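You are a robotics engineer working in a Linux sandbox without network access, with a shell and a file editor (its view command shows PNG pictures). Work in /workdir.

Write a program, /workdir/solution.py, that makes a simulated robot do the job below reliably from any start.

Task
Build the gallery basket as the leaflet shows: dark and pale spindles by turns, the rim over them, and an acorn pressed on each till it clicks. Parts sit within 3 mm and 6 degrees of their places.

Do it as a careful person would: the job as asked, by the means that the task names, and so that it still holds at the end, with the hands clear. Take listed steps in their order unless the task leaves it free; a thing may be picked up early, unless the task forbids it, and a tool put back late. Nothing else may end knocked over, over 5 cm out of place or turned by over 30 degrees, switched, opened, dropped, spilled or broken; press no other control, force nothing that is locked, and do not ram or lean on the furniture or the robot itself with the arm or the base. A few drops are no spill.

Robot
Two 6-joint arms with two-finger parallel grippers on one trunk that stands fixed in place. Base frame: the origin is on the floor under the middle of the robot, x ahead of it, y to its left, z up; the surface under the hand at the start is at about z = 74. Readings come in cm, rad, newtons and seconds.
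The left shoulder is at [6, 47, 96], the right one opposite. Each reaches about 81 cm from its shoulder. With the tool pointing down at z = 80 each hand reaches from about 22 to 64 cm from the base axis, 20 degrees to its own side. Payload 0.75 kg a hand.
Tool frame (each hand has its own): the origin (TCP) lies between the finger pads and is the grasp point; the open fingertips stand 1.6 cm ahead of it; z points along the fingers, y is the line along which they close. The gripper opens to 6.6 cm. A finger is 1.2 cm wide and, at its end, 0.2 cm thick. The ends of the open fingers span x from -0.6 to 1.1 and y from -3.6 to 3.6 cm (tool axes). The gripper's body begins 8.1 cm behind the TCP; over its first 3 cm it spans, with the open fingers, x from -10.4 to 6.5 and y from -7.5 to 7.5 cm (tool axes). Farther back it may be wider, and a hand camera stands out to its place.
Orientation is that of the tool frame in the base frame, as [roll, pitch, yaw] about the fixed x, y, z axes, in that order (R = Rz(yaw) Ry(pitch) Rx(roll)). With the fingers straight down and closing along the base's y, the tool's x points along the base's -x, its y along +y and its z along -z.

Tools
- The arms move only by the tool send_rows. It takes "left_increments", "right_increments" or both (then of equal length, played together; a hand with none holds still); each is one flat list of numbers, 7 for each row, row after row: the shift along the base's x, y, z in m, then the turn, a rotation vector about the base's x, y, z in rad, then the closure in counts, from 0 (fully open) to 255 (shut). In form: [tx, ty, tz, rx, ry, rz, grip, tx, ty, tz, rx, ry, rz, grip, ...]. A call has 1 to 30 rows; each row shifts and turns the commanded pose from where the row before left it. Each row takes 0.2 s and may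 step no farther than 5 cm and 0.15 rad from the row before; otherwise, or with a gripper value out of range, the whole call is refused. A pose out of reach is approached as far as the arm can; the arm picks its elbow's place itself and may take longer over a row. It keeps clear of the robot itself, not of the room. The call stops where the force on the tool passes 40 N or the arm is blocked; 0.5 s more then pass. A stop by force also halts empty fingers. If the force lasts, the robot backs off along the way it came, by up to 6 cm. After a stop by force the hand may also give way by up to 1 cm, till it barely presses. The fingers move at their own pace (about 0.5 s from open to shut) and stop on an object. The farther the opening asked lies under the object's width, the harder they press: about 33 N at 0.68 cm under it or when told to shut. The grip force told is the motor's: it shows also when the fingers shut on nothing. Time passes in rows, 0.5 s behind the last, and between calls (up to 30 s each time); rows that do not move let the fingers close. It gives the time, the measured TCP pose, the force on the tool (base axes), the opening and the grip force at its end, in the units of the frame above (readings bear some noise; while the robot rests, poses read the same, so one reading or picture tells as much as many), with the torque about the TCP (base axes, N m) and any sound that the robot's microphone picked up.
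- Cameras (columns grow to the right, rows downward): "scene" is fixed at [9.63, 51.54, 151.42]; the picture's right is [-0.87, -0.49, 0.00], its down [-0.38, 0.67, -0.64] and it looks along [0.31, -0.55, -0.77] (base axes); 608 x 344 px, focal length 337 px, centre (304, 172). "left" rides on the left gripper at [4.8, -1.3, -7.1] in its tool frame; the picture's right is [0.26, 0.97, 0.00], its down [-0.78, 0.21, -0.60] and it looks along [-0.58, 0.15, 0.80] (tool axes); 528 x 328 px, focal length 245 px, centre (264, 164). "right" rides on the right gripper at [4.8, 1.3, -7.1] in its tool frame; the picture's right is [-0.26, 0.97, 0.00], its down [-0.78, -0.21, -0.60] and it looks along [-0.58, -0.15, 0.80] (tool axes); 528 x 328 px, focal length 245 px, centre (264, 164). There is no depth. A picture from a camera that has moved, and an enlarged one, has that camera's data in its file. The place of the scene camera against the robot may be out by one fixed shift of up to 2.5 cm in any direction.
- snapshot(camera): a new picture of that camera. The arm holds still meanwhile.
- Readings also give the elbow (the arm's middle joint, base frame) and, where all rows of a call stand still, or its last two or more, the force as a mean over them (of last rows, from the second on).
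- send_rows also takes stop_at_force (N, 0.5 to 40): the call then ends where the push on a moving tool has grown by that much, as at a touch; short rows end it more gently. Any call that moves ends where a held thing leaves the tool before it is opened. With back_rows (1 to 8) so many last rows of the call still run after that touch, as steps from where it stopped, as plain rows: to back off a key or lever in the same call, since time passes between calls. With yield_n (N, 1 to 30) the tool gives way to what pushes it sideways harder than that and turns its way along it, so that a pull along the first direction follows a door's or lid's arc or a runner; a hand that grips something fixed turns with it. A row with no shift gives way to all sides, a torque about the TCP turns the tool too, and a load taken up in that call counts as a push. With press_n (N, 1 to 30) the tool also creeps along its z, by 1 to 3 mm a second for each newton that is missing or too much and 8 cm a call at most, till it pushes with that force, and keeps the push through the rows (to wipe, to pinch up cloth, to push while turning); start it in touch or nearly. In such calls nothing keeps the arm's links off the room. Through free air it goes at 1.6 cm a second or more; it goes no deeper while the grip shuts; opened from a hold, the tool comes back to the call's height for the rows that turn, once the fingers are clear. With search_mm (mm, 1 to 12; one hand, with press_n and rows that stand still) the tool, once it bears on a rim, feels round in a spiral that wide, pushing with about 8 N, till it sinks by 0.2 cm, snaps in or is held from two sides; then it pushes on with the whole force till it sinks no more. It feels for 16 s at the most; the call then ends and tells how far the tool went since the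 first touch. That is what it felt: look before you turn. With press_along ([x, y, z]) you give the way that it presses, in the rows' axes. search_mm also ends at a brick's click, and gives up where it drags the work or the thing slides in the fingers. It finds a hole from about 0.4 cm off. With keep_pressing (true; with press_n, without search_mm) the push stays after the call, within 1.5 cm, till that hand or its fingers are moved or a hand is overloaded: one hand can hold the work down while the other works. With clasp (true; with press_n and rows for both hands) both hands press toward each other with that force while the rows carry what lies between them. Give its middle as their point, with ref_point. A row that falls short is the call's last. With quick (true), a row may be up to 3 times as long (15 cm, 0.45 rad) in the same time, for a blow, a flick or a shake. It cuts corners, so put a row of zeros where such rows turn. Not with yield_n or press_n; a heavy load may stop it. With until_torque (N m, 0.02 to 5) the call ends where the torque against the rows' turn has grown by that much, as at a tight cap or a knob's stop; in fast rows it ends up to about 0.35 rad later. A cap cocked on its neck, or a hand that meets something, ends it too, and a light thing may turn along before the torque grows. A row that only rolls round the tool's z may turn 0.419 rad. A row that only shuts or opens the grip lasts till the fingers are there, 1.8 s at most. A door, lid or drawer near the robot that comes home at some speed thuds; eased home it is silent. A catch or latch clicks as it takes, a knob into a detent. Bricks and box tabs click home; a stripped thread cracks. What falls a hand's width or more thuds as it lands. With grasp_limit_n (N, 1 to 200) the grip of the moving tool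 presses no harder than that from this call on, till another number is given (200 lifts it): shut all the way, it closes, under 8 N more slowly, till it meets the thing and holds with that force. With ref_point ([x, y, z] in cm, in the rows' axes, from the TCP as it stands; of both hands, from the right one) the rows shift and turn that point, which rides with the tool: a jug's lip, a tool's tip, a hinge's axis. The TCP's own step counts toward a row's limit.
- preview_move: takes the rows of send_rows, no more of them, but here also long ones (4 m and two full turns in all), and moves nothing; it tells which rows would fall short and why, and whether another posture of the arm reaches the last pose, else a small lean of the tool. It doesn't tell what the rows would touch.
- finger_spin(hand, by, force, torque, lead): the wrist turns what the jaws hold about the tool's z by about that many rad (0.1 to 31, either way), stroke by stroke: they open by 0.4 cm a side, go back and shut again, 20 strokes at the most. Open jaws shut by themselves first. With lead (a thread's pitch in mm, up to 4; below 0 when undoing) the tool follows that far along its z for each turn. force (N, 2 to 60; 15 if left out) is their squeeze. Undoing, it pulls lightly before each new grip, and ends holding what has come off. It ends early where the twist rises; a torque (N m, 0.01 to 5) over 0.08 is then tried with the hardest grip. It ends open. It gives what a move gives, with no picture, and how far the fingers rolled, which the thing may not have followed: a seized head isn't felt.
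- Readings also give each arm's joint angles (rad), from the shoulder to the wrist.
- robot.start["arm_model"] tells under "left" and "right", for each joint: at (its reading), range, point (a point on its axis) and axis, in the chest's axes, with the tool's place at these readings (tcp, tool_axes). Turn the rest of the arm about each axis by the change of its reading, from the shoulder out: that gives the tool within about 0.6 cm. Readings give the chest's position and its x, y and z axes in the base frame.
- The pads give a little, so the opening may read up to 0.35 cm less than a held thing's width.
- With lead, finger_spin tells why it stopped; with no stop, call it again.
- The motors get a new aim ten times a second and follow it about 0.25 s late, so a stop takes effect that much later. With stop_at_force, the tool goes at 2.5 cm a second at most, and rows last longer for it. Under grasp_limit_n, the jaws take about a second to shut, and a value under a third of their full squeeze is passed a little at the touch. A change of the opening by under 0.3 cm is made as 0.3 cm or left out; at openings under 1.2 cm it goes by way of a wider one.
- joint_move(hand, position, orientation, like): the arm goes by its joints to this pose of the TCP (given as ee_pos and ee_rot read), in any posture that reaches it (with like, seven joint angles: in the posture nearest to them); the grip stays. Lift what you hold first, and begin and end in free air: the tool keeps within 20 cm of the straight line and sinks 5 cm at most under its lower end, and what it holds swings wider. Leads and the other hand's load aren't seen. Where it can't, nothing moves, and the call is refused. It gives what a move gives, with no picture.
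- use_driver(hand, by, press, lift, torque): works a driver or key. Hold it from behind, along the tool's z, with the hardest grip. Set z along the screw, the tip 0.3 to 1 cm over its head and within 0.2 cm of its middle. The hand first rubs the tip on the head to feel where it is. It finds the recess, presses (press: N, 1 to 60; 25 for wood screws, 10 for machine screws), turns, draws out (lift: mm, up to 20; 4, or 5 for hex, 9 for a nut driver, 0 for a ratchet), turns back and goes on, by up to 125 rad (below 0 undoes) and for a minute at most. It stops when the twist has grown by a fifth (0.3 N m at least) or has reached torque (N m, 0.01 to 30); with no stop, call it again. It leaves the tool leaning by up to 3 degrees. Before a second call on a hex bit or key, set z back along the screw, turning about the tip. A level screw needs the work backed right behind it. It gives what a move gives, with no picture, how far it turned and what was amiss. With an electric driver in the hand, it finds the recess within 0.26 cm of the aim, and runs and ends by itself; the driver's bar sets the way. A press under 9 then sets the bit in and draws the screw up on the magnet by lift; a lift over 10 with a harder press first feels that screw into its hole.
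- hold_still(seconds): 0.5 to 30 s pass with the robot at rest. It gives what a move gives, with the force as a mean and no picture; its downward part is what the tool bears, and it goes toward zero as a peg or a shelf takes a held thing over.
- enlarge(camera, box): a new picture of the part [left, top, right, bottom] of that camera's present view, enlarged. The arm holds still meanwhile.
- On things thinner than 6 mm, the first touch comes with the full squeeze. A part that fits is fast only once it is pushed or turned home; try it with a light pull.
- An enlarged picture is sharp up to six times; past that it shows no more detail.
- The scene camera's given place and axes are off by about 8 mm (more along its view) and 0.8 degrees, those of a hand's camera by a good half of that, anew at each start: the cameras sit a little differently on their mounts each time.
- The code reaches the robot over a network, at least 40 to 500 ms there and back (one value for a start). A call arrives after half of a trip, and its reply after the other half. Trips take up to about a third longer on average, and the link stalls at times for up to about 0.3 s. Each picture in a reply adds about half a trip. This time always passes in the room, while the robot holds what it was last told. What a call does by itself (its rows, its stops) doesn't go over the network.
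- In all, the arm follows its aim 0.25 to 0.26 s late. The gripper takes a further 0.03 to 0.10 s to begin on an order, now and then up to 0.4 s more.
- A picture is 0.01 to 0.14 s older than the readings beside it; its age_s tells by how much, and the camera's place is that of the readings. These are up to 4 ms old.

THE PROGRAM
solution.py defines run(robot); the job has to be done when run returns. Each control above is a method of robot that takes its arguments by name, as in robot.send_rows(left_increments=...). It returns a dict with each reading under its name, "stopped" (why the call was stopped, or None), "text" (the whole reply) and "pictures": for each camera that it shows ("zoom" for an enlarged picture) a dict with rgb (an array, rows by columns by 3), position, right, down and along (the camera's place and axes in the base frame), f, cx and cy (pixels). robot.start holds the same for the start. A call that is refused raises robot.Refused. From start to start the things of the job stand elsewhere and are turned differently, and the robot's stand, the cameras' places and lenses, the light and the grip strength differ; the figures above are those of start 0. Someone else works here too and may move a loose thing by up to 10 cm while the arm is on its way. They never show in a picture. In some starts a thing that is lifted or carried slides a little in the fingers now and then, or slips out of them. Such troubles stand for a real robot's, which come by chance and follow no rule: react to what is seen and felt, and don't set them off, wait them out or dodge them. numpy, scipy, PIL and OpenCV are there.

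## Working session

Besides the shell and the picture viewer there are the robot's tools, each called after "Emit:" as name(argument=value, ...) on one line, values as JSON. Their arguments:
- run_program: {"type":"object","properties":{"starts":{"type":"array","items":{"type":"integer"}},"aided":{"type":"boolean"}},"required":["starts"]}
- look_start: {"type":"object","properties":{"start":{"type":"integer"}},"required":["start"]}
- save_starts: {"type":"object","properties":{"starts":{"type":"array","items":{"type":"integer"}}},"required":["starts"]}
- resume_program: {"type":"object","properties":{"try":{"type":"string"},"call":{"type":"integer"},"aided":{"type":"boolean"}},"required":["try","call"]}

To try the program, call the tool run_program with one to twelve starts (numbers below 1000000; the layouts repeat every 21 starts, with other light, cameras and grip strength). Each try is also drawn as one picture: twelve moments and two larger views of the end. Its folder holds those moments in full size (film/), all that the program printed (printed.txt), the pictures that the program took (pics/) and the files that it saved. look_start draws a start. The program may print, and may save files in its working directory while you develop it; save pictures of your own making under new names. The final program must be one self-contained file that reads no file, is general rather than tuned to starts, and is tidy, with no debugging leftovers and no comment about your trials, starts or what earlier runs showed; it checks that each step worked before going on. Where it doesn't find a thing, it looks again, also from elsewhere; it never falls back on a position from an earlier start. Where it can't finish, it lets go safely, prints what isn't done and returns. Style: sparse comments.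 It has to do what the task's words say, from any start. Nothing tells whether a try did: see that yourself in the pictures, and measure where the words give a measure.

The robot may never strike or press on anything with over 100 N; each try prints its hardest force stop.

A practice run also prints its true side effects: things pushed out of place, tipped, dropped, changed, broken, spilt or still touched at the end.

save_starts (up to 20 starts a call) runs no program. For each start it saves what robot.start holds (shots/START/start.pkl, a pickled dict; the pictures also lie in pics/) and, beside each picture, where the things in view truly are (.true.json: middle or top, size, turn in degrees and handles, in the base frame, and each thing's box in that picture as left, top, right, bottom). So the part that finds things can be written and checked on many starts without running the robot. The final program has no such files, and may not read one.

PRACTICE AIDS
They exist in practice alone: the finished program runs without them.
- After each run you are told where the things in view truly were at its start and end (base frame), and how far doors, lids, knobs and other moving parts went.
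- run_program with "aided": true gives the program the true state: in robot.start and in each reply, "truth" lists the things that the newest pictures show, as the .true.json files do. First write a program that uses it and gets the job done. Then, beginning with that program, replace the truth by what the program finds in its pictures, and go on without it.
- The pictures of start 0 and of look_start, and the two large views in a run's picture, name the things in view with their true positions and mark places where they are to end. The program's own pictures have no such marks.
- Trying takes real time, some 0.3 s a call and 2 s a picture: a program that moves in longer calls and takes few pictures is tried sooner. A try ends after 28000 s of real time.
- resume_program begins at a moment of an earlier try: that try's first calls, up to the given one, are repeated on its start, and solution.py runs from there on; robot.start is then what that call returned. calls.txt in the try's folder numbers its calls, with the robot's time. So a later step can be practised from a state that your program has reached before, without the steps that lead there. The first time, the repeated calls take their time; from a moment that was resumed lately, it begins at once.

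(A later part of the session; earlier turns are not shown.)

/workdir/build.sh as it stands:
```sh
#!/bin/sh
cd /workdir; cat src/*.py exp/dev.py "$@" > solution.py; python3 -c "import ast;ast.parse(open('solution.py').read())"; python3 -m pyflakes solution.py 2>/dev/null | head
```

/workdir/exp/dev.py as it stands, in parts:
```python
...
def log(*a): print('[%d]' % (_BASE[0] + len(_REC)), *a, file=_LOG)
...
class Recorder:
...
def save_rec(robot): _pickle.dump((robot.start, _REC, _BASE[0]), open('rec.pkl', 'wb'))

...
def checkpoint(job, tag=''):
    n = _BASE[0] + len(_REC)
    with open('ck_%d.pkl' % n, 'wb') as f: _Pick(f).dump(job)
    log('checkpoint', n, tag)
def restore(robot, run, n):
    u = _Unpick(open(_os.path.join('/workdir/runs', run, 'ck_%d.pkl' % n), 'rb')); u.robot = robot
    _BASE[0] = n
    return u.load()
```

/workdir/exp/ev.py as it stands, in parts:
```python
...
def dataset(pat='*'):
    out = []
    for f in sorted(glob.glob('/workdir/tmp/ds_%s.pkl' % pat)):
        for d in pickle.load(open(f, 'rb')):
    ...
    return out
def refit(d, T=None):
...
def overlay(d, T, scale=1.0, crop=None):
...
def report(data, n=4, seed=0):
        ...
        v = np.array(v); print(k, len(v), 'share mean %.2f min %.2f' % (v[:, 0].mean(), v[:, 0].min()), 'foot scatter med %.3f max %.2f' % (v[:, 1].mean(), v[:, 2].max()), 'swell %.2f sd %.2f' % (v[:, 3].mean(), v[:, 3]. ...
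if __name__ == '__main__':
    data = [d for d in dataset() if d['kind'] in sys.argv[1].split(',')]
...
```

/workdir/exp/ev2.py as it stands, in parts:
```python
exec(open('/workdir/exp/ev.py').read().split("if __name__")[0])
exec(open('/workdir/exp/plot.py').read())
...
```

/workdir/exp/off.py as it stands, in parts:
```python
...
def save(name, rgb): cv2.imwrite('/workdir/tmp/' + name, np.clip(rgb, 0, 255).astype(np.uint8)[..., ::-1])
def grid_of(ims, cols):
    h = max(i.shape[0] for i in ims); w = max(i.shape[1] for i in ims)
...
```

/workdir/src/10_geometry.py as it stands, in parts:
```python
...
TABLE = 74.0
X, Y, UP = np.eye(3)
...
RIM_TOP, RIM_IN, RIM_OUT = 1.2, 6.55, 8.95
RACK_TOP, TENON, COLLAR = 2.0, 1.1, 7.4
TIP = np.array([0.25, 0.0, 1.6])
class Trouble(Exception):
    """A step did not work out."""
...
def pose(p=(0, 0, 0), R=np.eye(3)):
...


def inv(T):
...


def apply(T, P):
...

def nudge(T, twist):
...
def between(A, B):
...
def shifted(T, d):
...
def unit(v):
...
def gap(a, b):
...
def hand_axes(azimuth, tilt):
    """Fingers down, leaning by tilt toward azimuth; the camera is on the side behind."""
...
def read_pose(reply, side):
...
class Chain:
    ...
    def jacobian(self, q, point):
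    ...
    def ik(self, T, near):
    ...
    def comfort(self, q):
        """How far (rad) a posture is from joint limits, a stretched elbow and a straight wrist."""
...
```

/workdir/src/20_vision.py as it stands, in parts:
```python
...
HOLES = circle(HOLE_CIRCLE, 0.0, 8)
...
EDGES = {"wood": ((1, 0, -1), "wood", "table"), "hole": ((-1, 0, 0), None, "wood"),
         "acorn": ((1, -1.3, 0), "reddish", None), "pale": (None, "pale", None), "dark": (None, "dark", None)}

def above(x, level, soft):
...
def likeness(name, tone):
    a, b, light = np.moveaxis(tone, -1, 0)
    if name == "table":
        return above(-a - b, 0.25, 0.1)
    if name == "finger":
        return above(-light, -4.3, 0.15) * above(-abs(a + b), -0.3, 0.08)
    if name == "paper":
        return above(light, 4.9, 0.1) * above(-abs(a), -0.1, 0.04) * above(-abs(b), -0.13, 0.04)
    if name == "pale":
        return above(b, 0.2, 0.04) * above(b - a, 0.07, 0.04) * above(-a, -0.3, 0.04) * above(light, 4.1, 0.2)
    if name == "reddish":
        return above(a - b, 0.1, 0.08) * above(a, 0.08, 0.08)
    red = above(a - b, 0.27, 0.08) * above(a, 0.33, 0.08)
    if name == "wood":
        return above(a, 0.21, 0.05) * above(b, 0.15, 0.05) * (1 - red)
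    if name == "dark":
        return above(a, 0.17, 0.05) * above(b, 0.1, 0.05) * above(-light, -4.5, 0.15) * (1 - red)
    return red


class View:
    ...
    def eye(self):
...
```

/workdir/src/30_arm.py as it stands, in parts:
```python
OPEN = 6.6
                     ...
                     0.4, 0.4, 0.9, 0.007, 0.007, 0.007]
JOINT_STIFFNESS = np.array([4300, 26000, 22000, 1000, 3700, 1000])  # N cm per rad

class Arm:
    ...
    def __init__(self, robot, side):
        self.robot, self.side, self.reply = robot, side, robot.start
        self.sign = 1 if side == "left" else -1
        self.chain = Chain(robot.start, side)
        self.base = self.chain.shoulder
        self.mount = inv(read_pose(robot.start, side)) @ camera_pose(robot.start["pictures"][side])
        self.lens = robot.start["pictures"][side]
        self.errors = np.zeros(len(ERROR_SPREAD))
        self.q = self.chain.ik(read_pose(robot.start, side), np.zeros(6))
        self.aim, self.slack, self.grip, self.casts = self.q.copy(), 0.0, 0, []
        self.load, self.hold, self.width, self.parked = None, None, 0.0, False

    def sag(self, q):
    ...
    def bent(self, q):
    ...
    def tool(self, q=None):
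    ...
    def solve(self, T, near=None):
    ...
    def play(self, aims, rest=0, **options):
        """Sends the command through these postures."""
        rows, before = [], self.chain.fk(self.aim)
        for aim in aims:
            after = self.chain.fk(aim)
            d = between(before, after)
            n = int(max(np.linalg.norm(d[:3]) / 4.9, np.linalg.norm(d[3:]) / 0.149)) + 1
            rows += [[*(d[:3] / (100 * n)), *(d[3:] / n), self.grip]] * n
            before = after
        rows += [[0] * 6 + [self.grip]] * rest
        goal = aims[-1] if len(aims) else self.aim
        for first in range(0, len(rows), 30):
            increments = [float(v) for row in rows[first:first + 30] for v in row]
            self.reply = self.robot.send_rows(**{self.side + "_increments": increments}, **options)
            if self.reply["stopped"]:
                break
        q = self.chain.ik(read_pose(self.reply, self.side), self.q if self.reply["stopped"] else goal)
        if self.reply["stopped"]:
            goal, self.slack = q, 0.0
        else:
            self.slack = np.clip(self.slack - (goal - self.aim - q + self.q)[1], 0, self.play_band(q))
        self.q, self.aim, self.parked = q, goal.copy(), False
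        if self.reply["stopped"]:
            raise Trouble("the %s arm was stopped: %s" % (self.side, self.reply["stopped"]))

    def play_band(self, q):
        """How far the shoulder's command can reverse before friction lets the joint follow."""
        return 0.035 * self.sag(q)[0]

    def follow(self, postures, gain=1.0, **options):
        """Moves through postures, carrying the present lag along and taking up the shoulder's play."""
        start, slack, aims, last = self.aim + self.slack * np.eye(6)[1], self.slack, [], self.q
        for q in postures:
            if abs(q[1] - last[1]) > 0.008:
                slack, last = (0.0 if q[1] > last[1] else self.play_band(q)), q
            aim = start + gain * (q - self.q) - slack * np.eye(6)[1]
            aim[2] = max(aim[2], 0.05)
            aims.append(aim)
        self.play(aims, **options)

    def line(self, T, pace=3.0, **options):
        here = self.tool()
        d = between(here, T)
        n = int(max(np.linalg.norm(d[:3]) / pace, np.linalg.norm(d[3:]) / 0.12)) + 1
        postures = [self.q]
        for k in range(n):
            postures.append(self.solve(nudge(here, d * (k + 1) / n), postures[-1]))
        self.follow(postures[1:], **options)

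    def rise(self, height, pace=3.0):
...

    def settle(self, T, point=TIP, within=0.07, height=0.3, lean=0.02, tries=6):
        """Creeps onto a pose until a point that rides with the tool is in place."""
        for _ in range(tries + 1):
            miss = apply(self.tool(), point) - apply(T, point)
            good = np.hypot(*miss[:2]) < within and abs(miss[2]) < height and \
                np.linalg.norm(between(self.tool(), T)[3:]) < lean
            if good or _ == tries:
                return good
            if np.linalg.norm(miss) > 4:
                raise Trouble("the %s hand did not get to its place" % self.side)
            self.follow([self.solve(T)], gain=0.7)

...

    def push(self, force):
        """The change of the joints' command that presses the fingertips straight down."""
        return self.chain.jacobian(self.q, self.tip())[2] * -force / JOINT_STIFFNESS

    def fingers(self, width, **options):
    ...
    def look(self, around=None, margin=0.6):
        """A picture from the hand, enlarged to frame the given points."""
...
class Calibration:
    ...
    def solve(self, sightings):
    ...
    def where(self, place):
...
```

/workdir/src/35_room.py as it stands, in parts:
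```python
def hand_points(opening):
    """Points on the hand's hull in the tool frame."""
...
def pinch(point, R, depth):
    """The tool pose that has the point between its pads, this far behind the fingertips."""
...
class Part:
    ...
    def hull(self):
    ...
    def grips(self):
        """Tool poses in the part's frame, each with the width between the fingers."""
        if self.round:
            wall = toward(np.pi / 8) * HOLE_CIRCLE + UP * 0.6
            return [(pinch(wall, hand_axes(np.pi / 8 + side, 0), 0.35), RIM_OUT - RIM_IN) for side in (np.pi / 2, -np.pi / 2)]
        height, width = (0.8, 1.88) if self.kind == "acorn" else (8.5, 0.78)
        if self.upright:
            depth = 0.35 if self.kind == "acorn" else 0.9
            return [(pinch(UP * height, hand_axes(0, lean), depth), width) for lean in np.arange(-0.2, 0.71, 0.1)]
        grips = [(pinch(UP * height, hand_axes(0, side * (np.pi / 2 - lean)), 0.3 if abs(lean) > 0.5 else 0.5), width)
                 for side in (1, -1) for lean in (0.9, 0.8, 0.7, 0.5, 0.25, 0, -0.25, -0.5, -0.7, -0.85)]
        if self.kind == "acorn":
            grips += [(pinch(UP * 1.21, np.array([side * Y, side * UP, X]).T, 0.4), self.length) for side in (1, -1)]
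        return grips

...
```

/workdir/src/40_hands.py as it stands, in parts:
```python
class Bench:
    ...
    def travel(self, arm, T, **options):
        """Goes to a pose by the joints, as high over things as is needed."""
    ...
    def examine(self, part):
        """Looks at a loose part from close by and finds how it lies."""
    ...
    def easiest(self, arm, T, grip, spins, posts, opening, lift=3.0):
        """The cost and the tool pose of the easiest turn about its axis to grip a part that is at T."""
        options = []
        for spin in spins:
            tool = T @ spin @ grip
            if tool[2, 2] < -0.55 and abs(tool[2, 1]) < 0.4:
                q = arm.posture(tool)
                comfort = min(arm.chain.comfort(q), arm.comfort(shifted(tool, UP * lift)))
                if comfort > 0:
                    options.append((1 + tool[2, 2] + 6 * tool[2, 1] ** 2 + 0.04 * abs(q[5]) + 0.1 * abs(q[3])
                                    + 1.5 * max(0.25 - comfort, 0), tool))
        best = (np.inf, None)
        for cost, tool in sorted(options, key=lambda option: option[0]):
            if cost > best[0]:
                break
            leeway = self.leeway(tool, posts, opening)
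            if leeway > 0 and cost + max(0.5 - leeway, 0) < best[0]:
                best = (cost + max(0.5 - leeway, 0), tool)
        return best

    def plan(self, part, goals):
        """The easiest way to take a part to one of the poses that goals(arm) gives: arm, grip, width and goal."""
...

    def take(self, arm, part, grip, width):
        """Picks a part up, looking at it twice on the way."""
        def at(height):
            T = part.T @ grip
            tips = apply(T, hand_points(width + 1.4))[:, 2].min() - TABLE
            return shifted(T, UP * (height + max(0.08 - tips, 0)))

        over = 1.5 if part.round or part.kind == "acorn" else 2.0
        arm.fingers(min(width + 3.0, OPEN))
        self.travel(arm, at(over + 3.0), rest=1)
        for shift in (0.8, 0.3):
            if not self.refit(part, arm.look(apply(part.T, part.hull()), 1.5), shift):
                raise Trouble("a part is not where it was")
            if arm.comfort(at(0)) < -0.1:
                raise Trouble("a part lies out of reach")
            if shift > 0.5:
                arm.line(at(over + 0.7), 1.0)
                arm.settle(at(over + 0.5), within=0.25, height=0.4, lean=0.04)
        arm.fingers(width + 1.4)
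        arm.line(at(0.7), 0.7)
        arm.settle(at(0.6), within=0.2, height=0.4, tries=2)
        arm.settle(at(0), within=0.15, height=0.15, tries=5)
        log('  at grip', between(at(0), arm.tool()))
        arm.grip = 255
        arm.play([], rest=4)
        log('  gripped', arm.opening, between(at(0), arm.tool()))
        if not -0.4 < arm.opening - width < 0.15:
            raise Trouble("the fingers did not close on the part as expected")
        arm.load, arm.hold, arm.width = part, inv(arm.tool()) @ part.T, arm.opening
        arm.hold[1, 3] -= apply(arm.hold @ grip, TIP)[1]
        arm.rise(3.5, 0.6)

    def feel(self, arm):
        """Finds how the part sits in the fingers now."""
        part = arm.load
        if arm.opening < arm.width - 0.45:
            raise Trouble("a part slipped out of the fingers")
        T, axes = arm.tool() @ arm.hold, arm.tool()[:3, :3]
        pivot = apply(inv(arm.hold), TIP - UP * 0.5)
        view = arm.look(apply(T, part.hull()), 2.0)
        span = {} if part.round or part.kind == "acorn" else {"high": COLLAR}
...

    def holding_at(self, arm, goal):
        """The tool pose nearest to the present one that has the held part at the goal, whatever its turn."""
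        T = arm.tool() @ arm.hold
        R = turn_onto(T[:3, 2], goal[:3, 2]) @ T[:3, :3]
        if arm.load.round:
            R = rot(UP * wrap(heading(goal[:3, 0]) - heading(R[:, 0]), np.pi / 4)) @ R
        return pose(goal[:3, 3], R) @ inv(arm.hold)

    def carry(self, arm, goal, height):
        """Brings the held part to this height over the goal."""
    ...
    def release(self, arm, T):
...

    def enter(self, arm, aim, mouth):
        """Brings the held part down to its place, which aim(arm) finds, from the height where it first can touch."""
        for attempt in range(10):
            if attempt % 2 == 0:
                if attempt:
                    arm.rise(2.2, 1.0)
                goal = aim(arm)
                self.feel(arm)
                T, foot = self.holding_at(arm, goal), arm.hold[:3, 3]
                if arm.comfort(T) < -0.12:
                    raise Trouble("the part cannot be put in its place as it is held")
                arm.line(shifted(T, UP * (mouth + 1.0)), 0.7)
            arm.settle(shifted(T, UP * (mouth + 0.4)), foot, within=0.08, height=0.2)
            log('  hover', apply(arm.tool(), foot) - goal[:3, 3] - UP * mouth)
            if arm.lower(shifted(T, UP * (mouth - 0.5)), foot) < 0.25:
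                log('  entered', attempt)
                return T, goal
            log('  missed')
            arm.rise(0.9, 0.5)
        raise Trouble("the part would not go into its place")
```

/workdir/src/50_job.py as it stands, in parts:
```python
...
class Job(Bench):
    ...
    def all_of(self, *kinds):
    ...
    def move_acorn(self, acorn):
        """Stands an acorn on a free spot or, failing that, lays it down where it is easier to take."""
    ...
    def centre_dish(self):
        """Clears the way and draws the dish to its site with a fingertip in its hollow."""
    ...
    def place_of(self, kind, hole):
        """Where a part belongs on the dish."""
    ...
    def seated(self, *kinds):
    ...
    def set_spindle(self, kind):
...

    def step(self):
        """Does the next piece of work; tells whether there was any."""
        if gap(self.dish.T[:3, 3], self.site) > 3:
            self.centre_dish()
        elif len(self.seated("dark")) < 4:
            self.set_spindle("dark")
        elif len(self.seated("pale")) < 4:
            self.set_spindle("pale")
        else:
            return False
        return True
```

View /workdir/tmp/a.png

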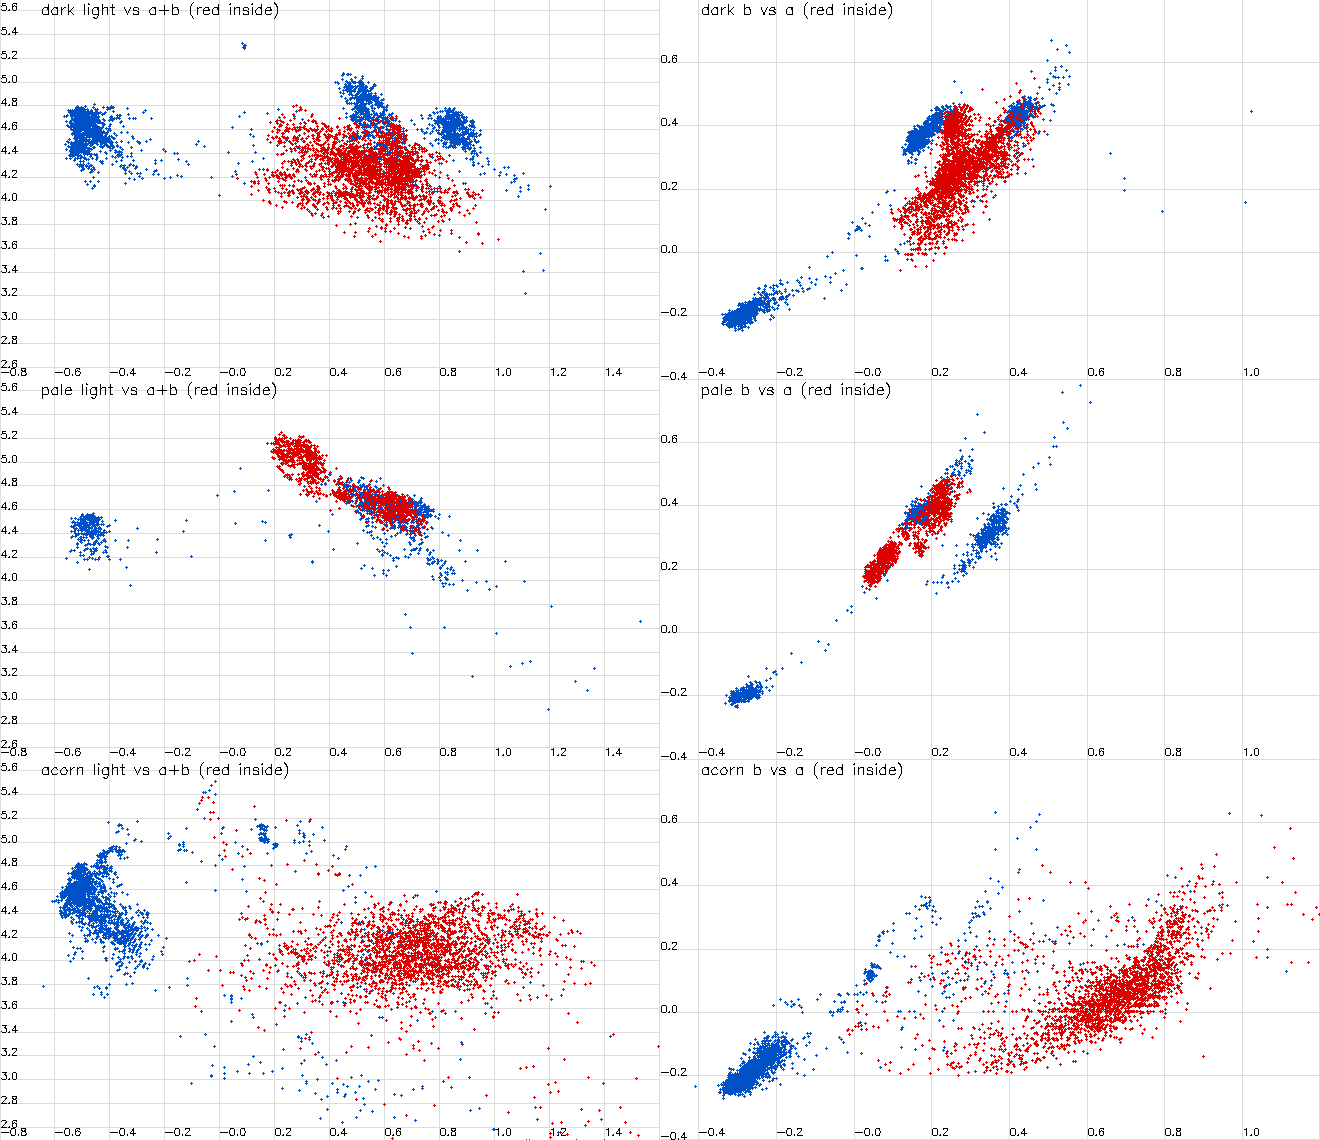

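```bash
cd /workdir && python3 - <<'EOF'
import re
s = open('src/20_vision.py').read()
s = s.replace('''"acorn": ((1, -1.3, 0), "reddish", None), "pale": (None, "pale", None), "dark": (None, "dark", None)}''',
 '''"acorn": ((1, -1.3, 0), "reddish", None), "pale": (None, "creamy", None), "dark": (None, "dim", None)}''')
s = s.replace('''    if name == "reddish":''', '''    if name == "creamy":
        return above(b, 0.1, 0.04) * above(b - a, 0.06, 0.04) * above(light, 4.1, 0.2)
    if name == "dim":
        return above(a + b, 0.0, 0.1) * above(-light - 0.6 * (a + b), -4.97, 0.08)
    if name == "reddish":''')
open('src/20_vision.py', 'w').write(s)
EOF
python3 exp/ev.py dark,pale 18; cp tmp/a.png tmp/b.png
cat > /tmp/t.py <<'EOF'
exec(open('/workdir/exp/ev.py').read().split("if __name__")[0])
data = [d for d in dataset() if d['kind'] == 'acorn' and d['share'] > 0]
for mix in ((1, -1.3, 0), None):
    EDGES['acorn'] = (mix, 'reddish', None); print(mix); report(data)
EOF
python3 /tmp/t.py
```

```text
('dark', False) 14 share mean 0.86 min 0.73 foot scatter med 0.009 max 0.03 swell 0.05 sd 0.16
('dark', True) 16 share mean 0.93 min 0.85 foot scatter med 0.018 max 0.07 swell -0.02 sd 0.17
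('pale', False) 6 share mean 0.83 min 0.75 foot scatter med 0.018 max 0.71 swell 0.71 sd 0.11
('pale', True) 7 share mean 0.79 min 0.00 foot scatter med 0.069 max 0.61 swell 0.24 sd 0.30
(1, -1.3, 0)
('acorn', False) 22 share mean 0.99 min 0.97 foot scatter med 0.012 max 0.09 swell -0.31 sd 0.18
('acorn', True) 7 share mean 0.67 min 0.59 foot scatter med 0.059 max 0.32 swell 0.03 sd 0.11
None
('acorn', False) 22 share mean 0.97 min 0.90 foot scatter med 0.012 max 0.08 swell -0.49 sd 0.23
('acorn', True) 7 share mean 0.78 min 0.73 foot scatter med 0.053 max 0.22 swell -0.00 sd 0.16
```

View /workdir/tmp/b.png

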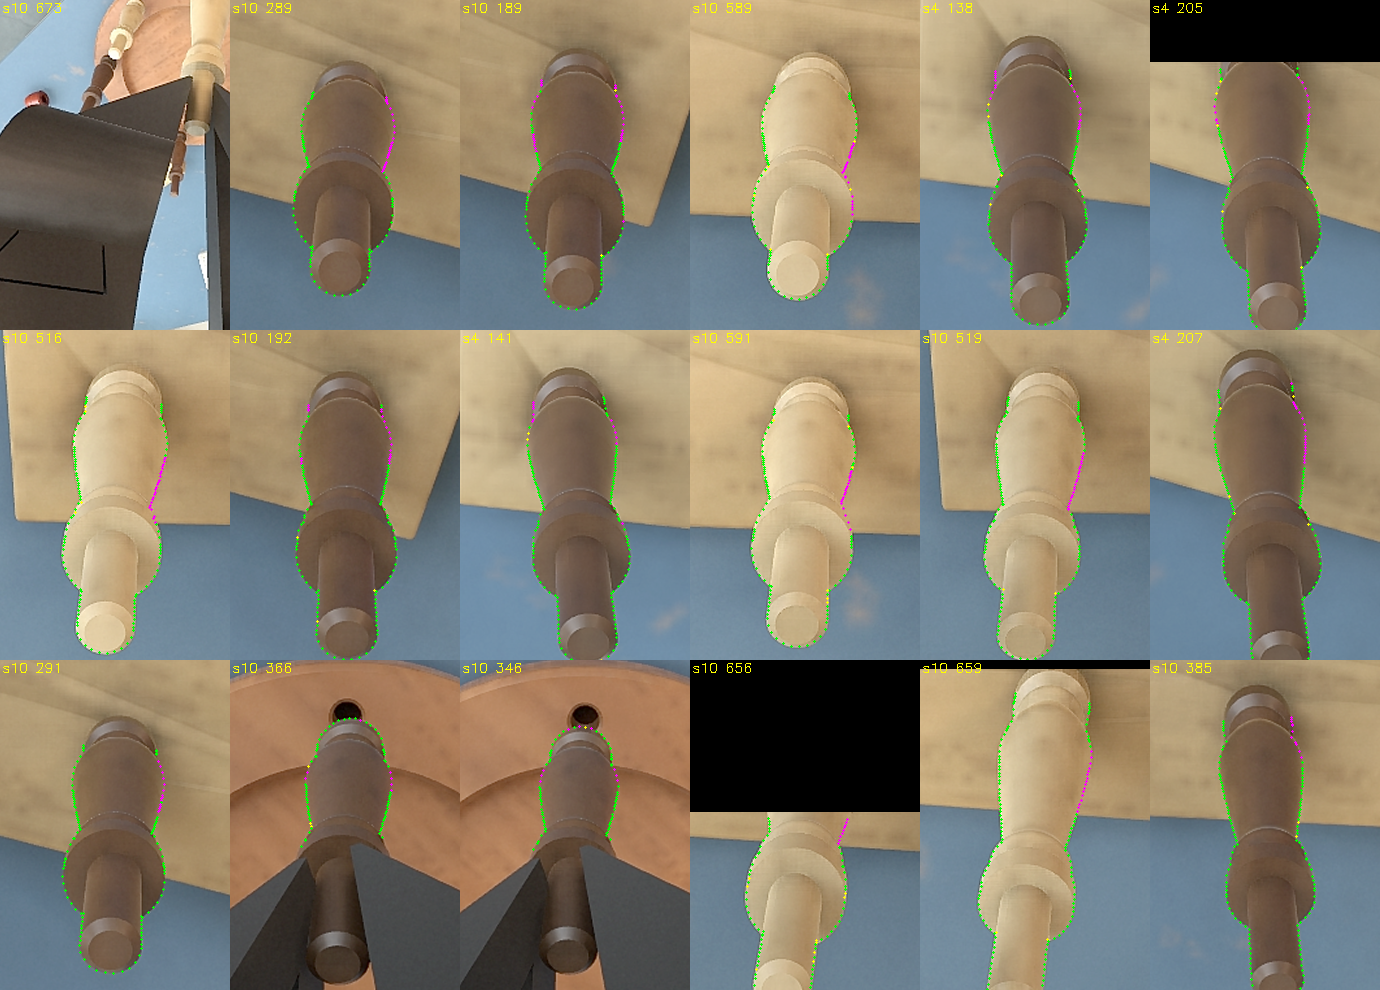

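```bash
cd /workdir && sed -i 's/"acorn": ((1, -1.3, 0), "reddish", None)/"acorn": (None, "reddish", None)/' src/20_vision.py && cat > /tmp/t.py <<'EOF'
exec(open('/workdir/exp/ev.py').read().split("if __name__")[0])
data = [d for d in dataset() if d['kind'] != 'acorn' and d['held'] and d['share'] > 0]
rng = np.random.default_rng(1)
for d in data:
    line = '%s %d %s' % (d['run'], d['call'], d['kind'])
    d['spread'] = [0.25, 0.1, 0.25, 0.04, 0.1, 0.03]
    for span in ({'high': COLLAR}, {}):
        d['span'] = span
        f = refit(d); f = refit(d, f.T); out = []
        for k in range(8):
            tw = rng.normal(size=6) * [0.15, 0.07, 0.2, 0.02, 0.05, 0]; tw = np.r_[d['axes'] @ tw[:3], d['axes'] @ tw[3:]]
            g = refit(d, nudge(f.T @ pose(d['pivot']), tw) @ pose(-d['pivot'])); out.append((gap(g.T[:3, 3], f.T[:3, 3]), g.T[2, 3] - f.T[2, 3], g.share))
        out = np.array(out); w = out[:, 0].argmax()
        line += ' | foot %s share %.2f med %.3f dz %.3f worst %.2f at %.2f' % (apply(inv(d['tool']), f.T[:3, 3]), f.share, np.median(out[:, 0]), np.median(abs(out[:, 1])), out[w, 0], out[w, 2])
    d['new'] = f
    print(line)
save('a.png', grid_of([overlay(d, d['new'].T, 1.3, (230, 330)) for d in data[::2]], 6))
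EOF
python3 /tmp/t.py
```

```text
018s10 203 dark | foot [1.02 0.06 9.22] share 0.96 med 0.019 dz 0.052 worst 0.06 at 0.95 | foot [1.04 0.07 9.15] share 0.84 med 0.009 dz 0.024 worst 0.02 at 0.85
018s10 223 dark | foot [1.   0.06 9.27] share 0.93 med 0.034 dz 0.091 worst 1.55 at 0.38 | foot [1.04 0.08 9.15] share 0.82 med 0.014 dz 0.040 worst 0.02 at 0.82
018s10 243 dark | foot [0.84 0.09 9.16] share 0.96 med 0.041 dz 0.083 worst 0.43 at 0.60 | foot [0.84 0.09 9.17] share 0.84 med 0.011 dz 0.032 worst 0.03 at 0.83
018s10 263 dark | foot [0.16 0.13 9.18] share 0.91 med 0.010 dz 0.027 worst 0.04 at 0.92 | foot [0.16 0.13 9.18] share 0.79 med 0.011 dz 0.033 worst 0.06 at 0.80
018s10 305 dark | foot [0.18 0.08 9.12] share 0.89 med 0.027 dz 0.077 worst 0.08 at 0.90 | foot [0.18 0.08 9.12] share 0.80 med 0.012 dz 0.034 worst 0.02 at 0.79
018s10 323 dark | foot [0.09 0.09 9.14] share 0.96 med 0.039 dz 0.115 worst 1.14 at 0.43 | foot [0.09 0.1  9.14] share 0.86 med 0.006 dz 0.019 worst 0.02 at 0.86
018s10 346 dark | foot [-0.07  0.16  9.12] share 0.85 med 0.039 dz 0.118 worst 0.09 at 0.85 | foot [-0.07  0.16  9.09] share 0.76 med 0.012 dz 0.037 worst 0.04 at 0.76
018s10 366 dark | foot [-0.19  0.1   9.09] share 0.85 med 0.024 dz 0.091 worst 0.03 at 0.86 | foot [-0.2   0.1   9.13] share 0.77 med 0.007 dz 0.030 worst 0.01 at 0.77
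018s10 403 dark | foot [2.69 0.06 8.97] share 0.96 med 0.022 dz 0.039 worst 0.10 at 0.96 | foot [2.72 0.07 8.83] share 0.84 med 0.009 dz 0.015 worst 0.19 at 0.86
018s10 423 dark | foot [3.15 0.06 8.85] share 0.94 med 0.015 dz 0.033 worst 0.03 at 0.94 | foot [3.18 0.08 8.69] share 0.84 med 0.010 dz 0.021 worst 0.03 at 0.83
018s10 452 dark | foot [3.34 0.06 8.77] share 0.95 med 0.023 dz 0.042 worst 0.08 at 0.96 | foot [3.36 0.07 8.62] share 0.86 med 0.005 dz 0.009 worst 0.02 at 0.84
018s10 488 dark | foot [4.43 0.06 8.25] share 0.99 med 0.018 dz 0.032 worst 0.06 at 0.99 | foot [4.43 0.07 8.16] share 0.89 med 0.011 dz 0.019 worst 0.03 at 0.89
018s10 534 pale | foot [ 2.26 -0.    8.7 ] share 0.88 med 0.035 dz 0.079 worst 0.10 at 0.88 | foot [2.22 0.01 8.9 ] share 0.77 med 0.009 dz 0.024 worst 0.03 at 0.81
018s10 553 pale | foot [2.39 0.   8.81] share 0.91 med 0.058 dz 0.130 worst 0.11 at 0.89 | foot [2.36 0.01 8.97] share 0.83 med 0.018 dz 0.056 worst 0.04 at 0.86
018s10 570 pale | foot [ 2.41 -0.03  8.78] share 0.90 med 0.047 dz 0.099 worst 0.13 at 0.87 | foot [ 2.37 -0.01  8.98] share 0.82 med 0.009 dz 0.026 worst 0.01 at 0.81
018s10 603 pale | foot [1.03 0.03 9.07] share 0.94 med 0.032 dz 0.082 worst 0.13 at 0.95 | foot [0.98 0.04 9.23] share 0.87 med 0.016 dz 0.047 worst 0.05 at 0.93
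018s10 619 pale | foot [1.64 0.03 9.04] share 0.98 med 0.032 dz 0.092 worst 0.08 at 0.97 | foot [1.64 0.03 9.01] share 0.89 med 0.007 dz 0.023 worst 0.01 at 0.88
018s10 640 pale | foot [1.25 0.01 9.1 ] share 0.94 med 0.032 dz 0.075 worst 0.06 at 0.95 | foot [1.23 0.02 9.18] share 0.85 med 0.024 dz 0.063 worst 0.03 at 0.88
018s4 153 dark | foot [1.73 0.18 9.04] share 0.95 med 0.026 dz 0.060 worst 0.07 at 0.93 | foot [1.79 0.19 8.76] share 0.84 med 0.008 dz 0.022 worst 0.04 at 0.83
018s4 171 dark | foot [1.51 0.18 9.06] share 0.94 med 0.042 dz 0.104 worst 0.07 at 0.97 | foot [1.57 0.2  8.78] share 0.86 med 0.006 dz 0.016 worst 0.02 at 0.85
018s4 189 dark | foot [1.18 0.17 9.07] share 0.94 med 0.030 dz 0.072 worst 0.09 at 0.93 | foot [1.24 0.19 8.81] share 0.83 med 0.014 dz 0.041 worst 0.05 at 0.82
018s4 221 dark | foot [2.82 0.17 8.94] share 0.94 med 0.029 dz 0.065 worst 0.05 at 0.94 | foot [2.85 0.19 8.7 ] share 0.83 med 0.005 dz 0.015 worst 0.03 at 0.84
```

View /workdir/tmp/a.png

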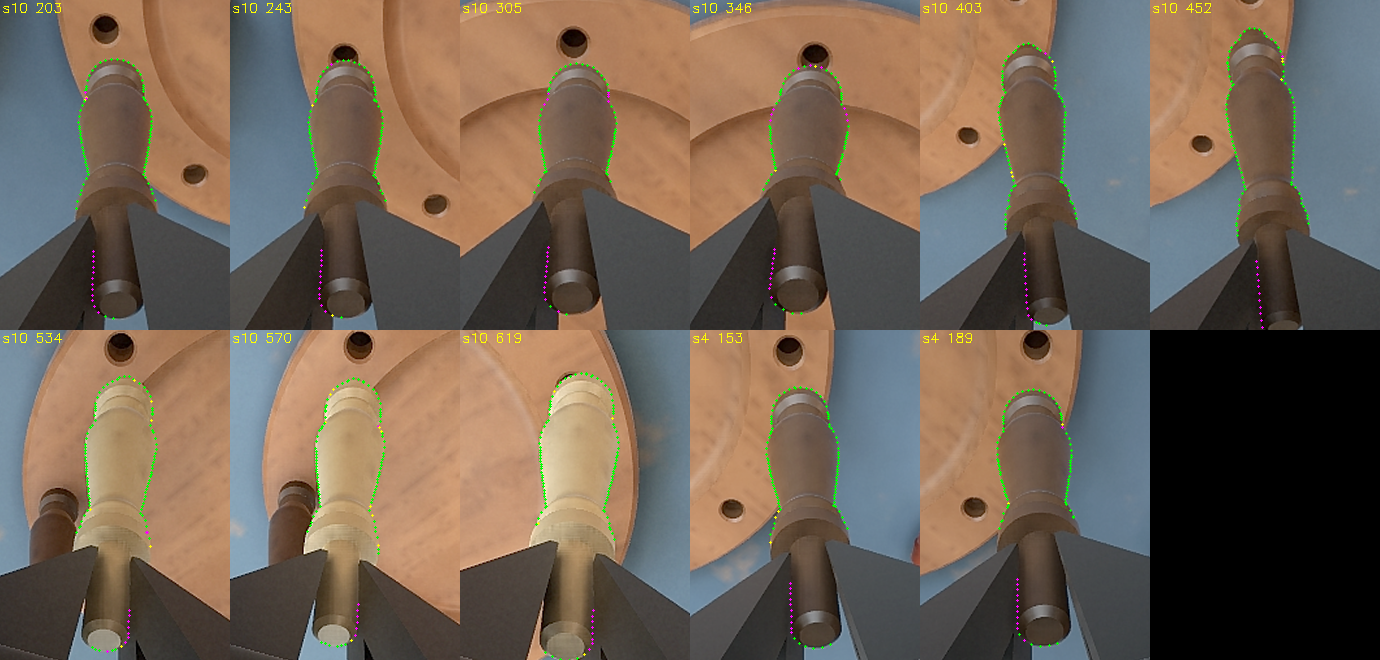

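```bash
cd /workdir && python3 - <<'EOF'
s = open('src/30_arm.py').read()
a, b = s.index("        q = self.chain.ik(read_pose(self.reply, self.side), self.q if"), s.index("    def line(self")
s = s[:a] + '''        q = self.chain.ik(read_pose(self.reply, self.side), self.q if self.reply["stopped"] else goal)
        if self.reply["stopped"]:
            goal = q
        self.slack = np.clip(self.slack - (goal - self.aim) + (q - self.q), 0, self.play_band(q))
        self.q, self.aim, self.parked = q, goal.copy(), False
        if self.reply["stopped"]:
            raise Trouble("the %s arm was stopped: %s" % (self.side, self.reply["stopped"]))

    def play_band(self, q):
        """How far each joint's command can reverse before friction lets the joint follow."""
        return JOINT_PLAY + np.eye(6)[1] * 0.022 * self.sag(q)[0]

    def follow(self, postures, **options):
        """Moves through postures, carrying the present lag along and taking up the joints' play."""
        start, slack, last, aims = self.q, self.slack, self.q, []
        for q in postures:
            moved = abs(q - last) > JOINT_PLAY / 4
            slack, last = np.where(moved, (q < last) * self.play_band(q), slack), np.where(moved, q, last)
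            aims.append(self.aim + self.slack + q - start - slack)
            aims[-1][2] = max(aims[-1][2], 0.05)
        self.play(aims, **options)
        self.slack = np.where(np.ptp([start] + postures, axis=0) > 0.15, slack, self.slack)

''' + s[b:]
a, b = s.index("    def settle(self"), s.index("    def push(self")
s = s[:a] + '''    def creep(self, twist, point, **options):
        """A small step of a point that rides with the tool, if need be without reversing the shoulder."""
        J = self.chain.jacobian(self.q + self.bent(self.q), apply(self.tool(), point) - self.errors[10:13])
        step = np.linalg.solve(J, twist)
        if abs(step[1]) < 0.014 and abs(self.slack[1] - (step[1] < 0) * self.play_band(self.q)[1]) > 0.01:
            step = np.linalg.lstsq(J * (1, 0, 1, 1, 1, 1), twist, rcond=None)[0]
        self.follow([self.q + step], **options)

    def settle(self, T, point=TIP, within=0.1, height=0.2, lean=0.025, tries=6):
        """Creeps onto a pose until a point that rides with the tool is in place."""
        for attempt in range(tries + 1):
            shift, turn = apply(T, point) - apply(self.tool(), point), between(self.tool(), T)[3:]
            level, upright = abs(shift[2]) < height, np.linalg.norm(turn) < lean
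            good = np.hypot(*shift[:2]) < within and level and upright
            log('    settle', -shift, turn)
            if good or attempt == tries:
                return good
            if np.linalg.norm(shift) > 4:
                raise Trouble("the %s hand did not get to its place" % self.side)
            self.creep(np.r_[shift * (0.8, 0.8, 0.9 * (not level)), turn * (0.3 if upright else 0.9)], point)

    def lower(self, T, point, give=0.5):
        """Goes straight down in short steps to a pose's height or until blocked; returns the height left."""
        goal, lag, lead = apply(T, point)[2], 0.0, self.aim - self.q
        left = apply(self.tool(), point)[2] - goal
        while left > 0.08 and lag < give:
            aim = max(left - 0.45, -0.1)
            self.creep(np.r_[0, 0, aim - left, 0, 0, 0], point, rest=1)
            left = apply(self.tool(), point)[2] - goal
            lag = max(lag + left - aim, 0)
            log('   lower', apply(self.tool(), point) - apply(T, point), 'lag %.2f' % lag, 'F', self.force)
        if lag > 0.25:
            self.play([self.q + lead])
        return left

''' + s[b:]
s = s.replace("self.q.copy(), 0.0, 0, []", "self.q.copy(), JOINT_PLAY / 2, 0, []")
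s = s.replace("JOINT_STIFFNESS = ", "JOINT_PLAY = np.array([0.004, 0.014, 0.01, 0.003, 0.005, 0.003])\nJOINT_STIFFNESS = ")
open('src/30_arm.py', 'w').write(s)
EOF
```

```text
(no output)
```

```bash
cd /workdir && python3 - <<'EOF'
s = open('src/40_hands.py').read()
a, b = s.index("    def take(self"), s.index("    def holding_at(self")
s = s[:a] + '''    def take(self, arm, part, grip, width):
        """Picks a part up, looking at it twice on the way."""
        def at(distance):
            T = part.T @ grip
            tips = apply(T, hand_points(width + 1.4))[:, 2].min() - TABLE
            return shifted(T, unit(UP - T[:3, 2]) * distance + UP * max(0.08 - tips, 0))

        def check(shift):
            if not self.refit(part, arm.look(apply(part.T, part.hull()), 1.5), shift):
                raise Trouble("a part is not where it was")
            if arm.comfort(at(0)) < -0.1:
                raise Trouble("a part lies out of reach")

        over = 2.0 if part.round or part.kind == "acorn" else 2.5
        arm.fingers(min(width + 3.0, OPEN))
        self.travel(arm, at(over + 2.5), rest=1)
        check(0.8)
        for _ in range(3):
            arm.line(at(over + 0.2), 1.0)
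            arm.settle(at(over), within=0.25, height=0.4, lean=0.04)
            check(0.3)
            arm.fingers(width + 1.4)
            arm.line(at(0.8), 0.7)
            arm.settle(at(0.5), within=0.2, height=0.3, tries=2)
            arm.settle(at(0.03), within=0.15, height=0.13, tries=5)
            log('  at grip', between(at(0), arm.tool()))
            arm.grip = 255
            arm.play([], rest=4)
            log('  gripped', arm.opening, between(at(0), arm.tool()))
            if -0.4 < arm.opening - width < 0.15:
                break
            arm.fingers(width + 1.4)
        else:
            raise Trouble("the fingers did not close on the part as expected")
        arm.load, arm.hold, arm.width = part, inv(arm.tool()) @ part.T, arm.opening
        arm.hold[1, 3] -= apply(arm.hold @ grip, TIP)[1]
        arm.rise(3.5, 0.6)

    def feel(self, arm):
        """Finds how the part sits in the fingers now."""
        part = arm.load
        if arm.opening < arm.width - 0.45:
            raise Trouble("a part slipped out of the fingers")
        T, axes = arm.tool() @ arm.hold, arm.tool()[:3, :3]
        pivot = apply(inv(arm.hold), TIP - UP * 0.5)
        view = arm.look(apply(T, part.hull()), 2.0)
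        fits = []
        for turn in (0, 0.1, -0.1, 0.22, -0.22, 0.36, -0.36, 0.55, -0.55):
            guess = nudge(T @ pose(pivot), np.r_[0, 0, 0, axes[:, 1] * turn]) @ pose(-pivot)
            fits.append(part.fit([view], guess, [0.2, 0.1, 0.2, 0.04, 0.1, 0.03], 0.6, pivot, axes))
            if fits[-1].share > 0.75:
                break
        fit = max(fits, key=lambda fit: fit.share)
        log('  in hand', between(arm.hold, inv(arm.tool()) @ fit.T), 'shares', np.array([fit.share for fit in fits]), fit.count)
        if fit.share < 0.5:
            raise Trouble("the part in the fingers is not to be seen")
        arm.hold = inv(arm.tool()) @ fit.T

''' + s[b:]
a = s.index("    def enter(self")
s = s[:a] + '''    def enter(self, arm, aim, mouth):
        """Brings the held part down to its place, which aim(arm) finds, from the height where it first can touch."""
        for attempt in range(10):
            if attempt % 2 == 0:
                goal = aim(arm)
                self.feel(arm)
                T, foot = self.holding_at(arm, goal), arm.hold[:3, 3]
                if arm.comfort(T) < -0.12:
                    raise Trouble("the part cannot be put in its place as it is held")
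            arm.line(shifted(T, UP * (mouth + 0.9)), 0.7)
            arm.settle(shifted(T, UP * (mouth + 0.4)), foot, within=0.09)
            log('  hover', apply(arm.tool(), foot) - goal[:3, 3] - UP * mouth)
            if arm.lower(shifted(T, UP * (mouth - 0.7)), foot) < 0.25:
                log('  entered', attempt)
                return T, goal
            log('  missed')
            arm.rise(1.5 + 1.3 * (attempt % 2), 0.7)
        raise Trouble("the part would not go into its place")
'''
s = s.replace("return [(pinch(UP * height, hand_axes(0, lean), depth), width)", "return [(pinch(UP * height, hand_axes(0, lean), depth), width)")
s = s.replace("""+ 1.5 * max(0.25 - comfort, 0), tool))""", """+ 1.5 * max(0.25 - comfort, 0) + 0.3 * max(0.9 - q[2], 0), tool))""")
open('src/40_hands.py', 'w').write(s)
s = open('src/35_room.py').read()
s = s.replace('depth = 0.35 if self.kind == "acorn" else 0.9', 'depth = 0.35 if self.kind == "acorn" else 0.8')
open('src/35_room.py', 'w').write(s)
s = open('src/50_job.py').read()
a = s.index("    def step(self")
s = s[:a] + '''    def set_rim(self):
        way = self.plan(self.rim, lambda arm: [self.place_of("rim", 0)])
        if not way:
            raise Trouble("the rim cannot be taken")
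        arm, grip, width, goal = way
        self.take(arm, self.rim, grip, width)
        self.feel(arm)
        self.carry(arm, goal, PEG + 2.5)
        T, goal = self.enter(arm, lambda arm: self.aim(arm, 0), PEG)
        left = arm.lower(T, arm.hold[:3, 3])
        log('  seated', left)
        self.release(arm, goal)
        self.rim.seat = 0

    def set_acorn(self):
        tops = apply(self.dish.T, HOLES)
        holes = set(range(8)) - {acorn.seat for acorn in self.seated("acorn")}

        def goals(arm):
            return [self.place_of("acorn", hole) for hole in sorted(holes, key=lambda hole: gap(tops[hole], arm.base))]

        loose = [acorn for acorn in self.all_of("acorn") if acorn.seat is None]
        acorn = min(loose, key=lambda acorn: gap(acorn.middle, self.dish.middle))
        self.examine(acorn)
        way = acorn.upright and self.plan(acorn, goals)
        if not way:
            return self.move_acorn(acorn)
        arm, grip, width, goal = way
        hole = gap(tops, goal[:3, 3]).argmin()
        self.take(arm, acorn, grip, width)
        self.carry(arm, goal, PEG - RIM_TOP + 2.5)
        T, goal = self.enter(arm, lambda arm: self.aim(arm, hole), PEG - RIM_TOP)
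        before = arm.aim
        for force in (5, 10, 15, 20, 25, 30):
            arm.play([before + arm.push(force)], rest=2)
            log('  push', force, apply(arm.tool(), arm.hold[:3, 3]) - goal[:3, 3], arm.force, arm.opening, arm.reply["text"][-80:].split("\\n")[-1])
        arm.play([before])
        self.release(arm, goal)
        acorn.seat = hole

    def step(self):
        """Does the next piece of work; tells whether there was any."""
        if gap(self.dish.T[:3, 3], self.site) > 3:
            self.centre_dish()
        elif len(self.seated("dark")) < 4:
            self.set_spindle("dark")
        elif len(self.seated("pale")) < 4:
            self.set_spindle("pale")
        elif self.rim.seat is None:
            self.set_rim()
        elif len(self.seated("acorn")) < 8:
            self.set_acorn()
        else:
            return False
        return True
'''
open('src/50_job.py', 'w').write(s)
s = open('src/10_geometry.py').read()
s = s.replace("RACK_TOP, TENON, COLLAR = 2.0, 1.1, 7.4", "RACK_TOP, TENON, COLLAR, PEG = 2.0, 1.1, 7.4, 2.1")
open('src/10_geometry.py', 'w').write(s)
EOF
cat > exp/r2.py <<'EOF'


def run(robot):
    import traceback
    robot = Recorder(robot)
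    job = restore(robot, RUN, CK)
    for a in job.arms: a.slack = np.zeros(6) + a.slack * (np.eye(6)[1] if np.ndim(a.slack) == 0 else 1)
    try:
        for _ in range(STEPS):
            if not job.step(): break
            checkpoint(job, 't=%.0f' % max(a.reply['time'] for a in job.arms))
    except Exception as e:
        log(traceback.format_exc()); print('FAILED', repr(e))
    finally:
        save_rec(robot)
        _pickle.dump([a.errors for a in job.arms], open('errors.pkl', 'wb'))
EOF
cat > res.sh <<'EOF'
#!/bin/sh
cd /workdir; echo "RUN, CK, STEPS = '$1', $2, $3" > tmp/args.py; ./build.sh tmp/args.py ${4:-exp/r2.py}
EOF
chmod +x res.sh; ./res.sh 018_start10 740 1; tail -3 runs/018_start10/log.txt
```

```text
[738]    lower [ 0.03  0.03 -0.01] lag 0.23
[738]   seated -0.009337880343096572
[740] checkpoint 740 t=932
```

Emit:
resume_program(try="018_start10", call=740)

```text
start 10: the program ran to its end; ended at 960 s after 24 calls; force stops 0; side effects: basket rim is still touched; basket rim does not stay where it was left; picture: runs/022_start10/film.png
truly, at the start (base frame, cm): basket dish middle [53.6, 6.0, 74.9], turned -90.0 degrees; walnut spindle middle [50.8, -9.5, 79.6], turned 99.0 degrees; maple spindle middle [62.6, 39.2, 79.6], turned 85.0 degrees; walnut spindle middle [51.6, -14.5, 79.6], turned 99.0 degrees; maple spindle middle [62.2, 34.2, 79.6], turned 85.0 degrees; walnut spindle middle [52.4, -19.4, 79.6], turned 99.0 degrees; maple spindle middle [61.8, 29.3, 79.6], turned 85.0 degrees; walnut spindle middle [53.2, -24.3, 79.6], turned 99.0 degrees; maple spindle middle [61.4, 24.3, 79.6], turned 85.0 degrees; basket rim middle [43.9, 36.3, 74.6], turned 168.0 degrees; acorn finial middle [66.6, 12.4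, 74.9], turned 158.0 degrees; acorn finial middle [47.7, -32.9, 74.9], turned -33.0 degrees; acorn finial middle [67.0, -32.7, 74.9], turned 32.0 degrees; acorn finial middle [38.5, 10.4, 74.9], turned 156.0 degrees; acorn finial middle [40.6, -11.6, 74.9], turned 145.0 degrees; acorn finial middle [44.5, -18.8, 74.9], turned 133.0 degrees
truly, at the end (base frame, cm): basket dish middle [41.7, 1.6, 74.9], turned -91.0 degrees; walnut spindle middle [47.1, -4.0, 79.4], turned 102.0 degrees; maple spindle middle [62.6, 15.0, 74.8], turned -140.0 degrees; walnut spindle middle [32.0, -8.1, 74.8], turned -22.0 degrees; maple spindle middle [41.6, -6.2, 79.4], turned 44.0 degrees; walnut spindle middle [21.5, -7.3, 5.4], turned 154.0 degrees; maple spindle middle [18.8, 8.8, 5.4], turned -54.0 degrees; walnut spindle middle [44.0, 2.8, 75.9], turned 154.0 degrees; maple spindle middle [22.0, 3.1, 5.3], turned 93.0 degrees; basket rim middle [32.3, -0.8, 89.7], turned 106.0 degrees; acorn finial middle [66.6, 12.4, 74.9], turned 117.0 degrees; acorn finial middle [47.7, -32.9, 74.9], turned -33.0 degrees; acorn finial middle [67.0, -32.7, 74.9], turned 32.0 degrees; acorn finial middle [40.5, -27.8, 75.2], turned 100.0 degrees; acorn finial middle [44.5, -18.8, 74.9], turned 133.0 degrees; acorn finial middle [34.8, -14.5, 74.9], turned -113.0 degrees
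FAILED Trouble('the basket is not where it was')
```

```bash
cd /workdir && cut -c1-170 runs/022_start10/log.txt; python3 exp/show.py 3 0.8 022s10:all
```

```text
[740] plan rim [43.89 35.89 74.  ] [0. 0. 1.] cost 0.07 ('left', array([ 0.,  0., -1.]), array([41.56,  1.26, 82.16]))
[745]   refit rim [-0.05  0.17  0.09 -0.   -0.    0.  ] share 0.93 n 313
[746]     settle [-0.27  0.09  0.25] [ 0.   -0.01 -0.01]
[747]     settle [-0.24  0.12  0.17] [-0.   -0.01 -0.01]
[748]     settle [-0.22  0.05  0.06] [-0.   -0.01 -0.01]
[749]   refit rim [-0.01  0.   -0.04  0.   -0.   -0.  ] share 0.89 n 269
[751]     settle [ 0.17 -0.01  0.46] [0. 0. 0.]
[752]     settle [0.08 0.01 0.  ] [-0.  0.  0.]
[752]     settle [0.08 0.01 0.47] [-0.  0.  0.]
[753]     settle [0.05 0.03 0.  ] [-0.  0.  0.]
[753]   at grip [ 0.05  0.02  0.03  0.   -0.   -0.  ]
[754]   gripped 2.36 [ 0.03  0.02 -0.04  0.   -0.   -0.  ]
[756]   in hand [-0.01  0.08 -0.03  0.01 -0.01 -0.  ] shares [0.89] 163
[760]   basket [-0.03  0.05  0.04  0.   -0.    0.02] share 0.39 n 103 doubt 0.048
[764]   basket [-0.09  0.01 -0.02 -0.   -0.    0.02] share 0.35 n 117 doubt 0.089
[764] Traceback (most recent call last):
  File "solution.py", line 1461, in run
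    if not job.step(): break
           ~~~~~~~~^^
  File "solution.py", line 1407, in step
    self.set_rim()
    ~~~~~~~~~~~~^^
  File "solution.py", line 1366, in set_rim
    T, goal = self.enter(arm, lambda arm: self.aim(arm, 0), PEG)
              ~~~~~~~~~~^^^^^^^^^^^^^^^^^^^^^^^^^^^^^^^^^^^^^^^^
  File "solution.py", line 1119, in enter
    goal = aim(arm)
  File "solution.py", line 1366, in <lambda>
    T, goal = self.enter(arm, lambda arm: self.aim(arm, 0), PEG)
                                          ~~~~~~~~^^^^^^^^
  File "solution.py", line 1328, in aim
    raise Trouble("the basket is not where it was")
<run_path>.Trouble: the basket is not where it was
```

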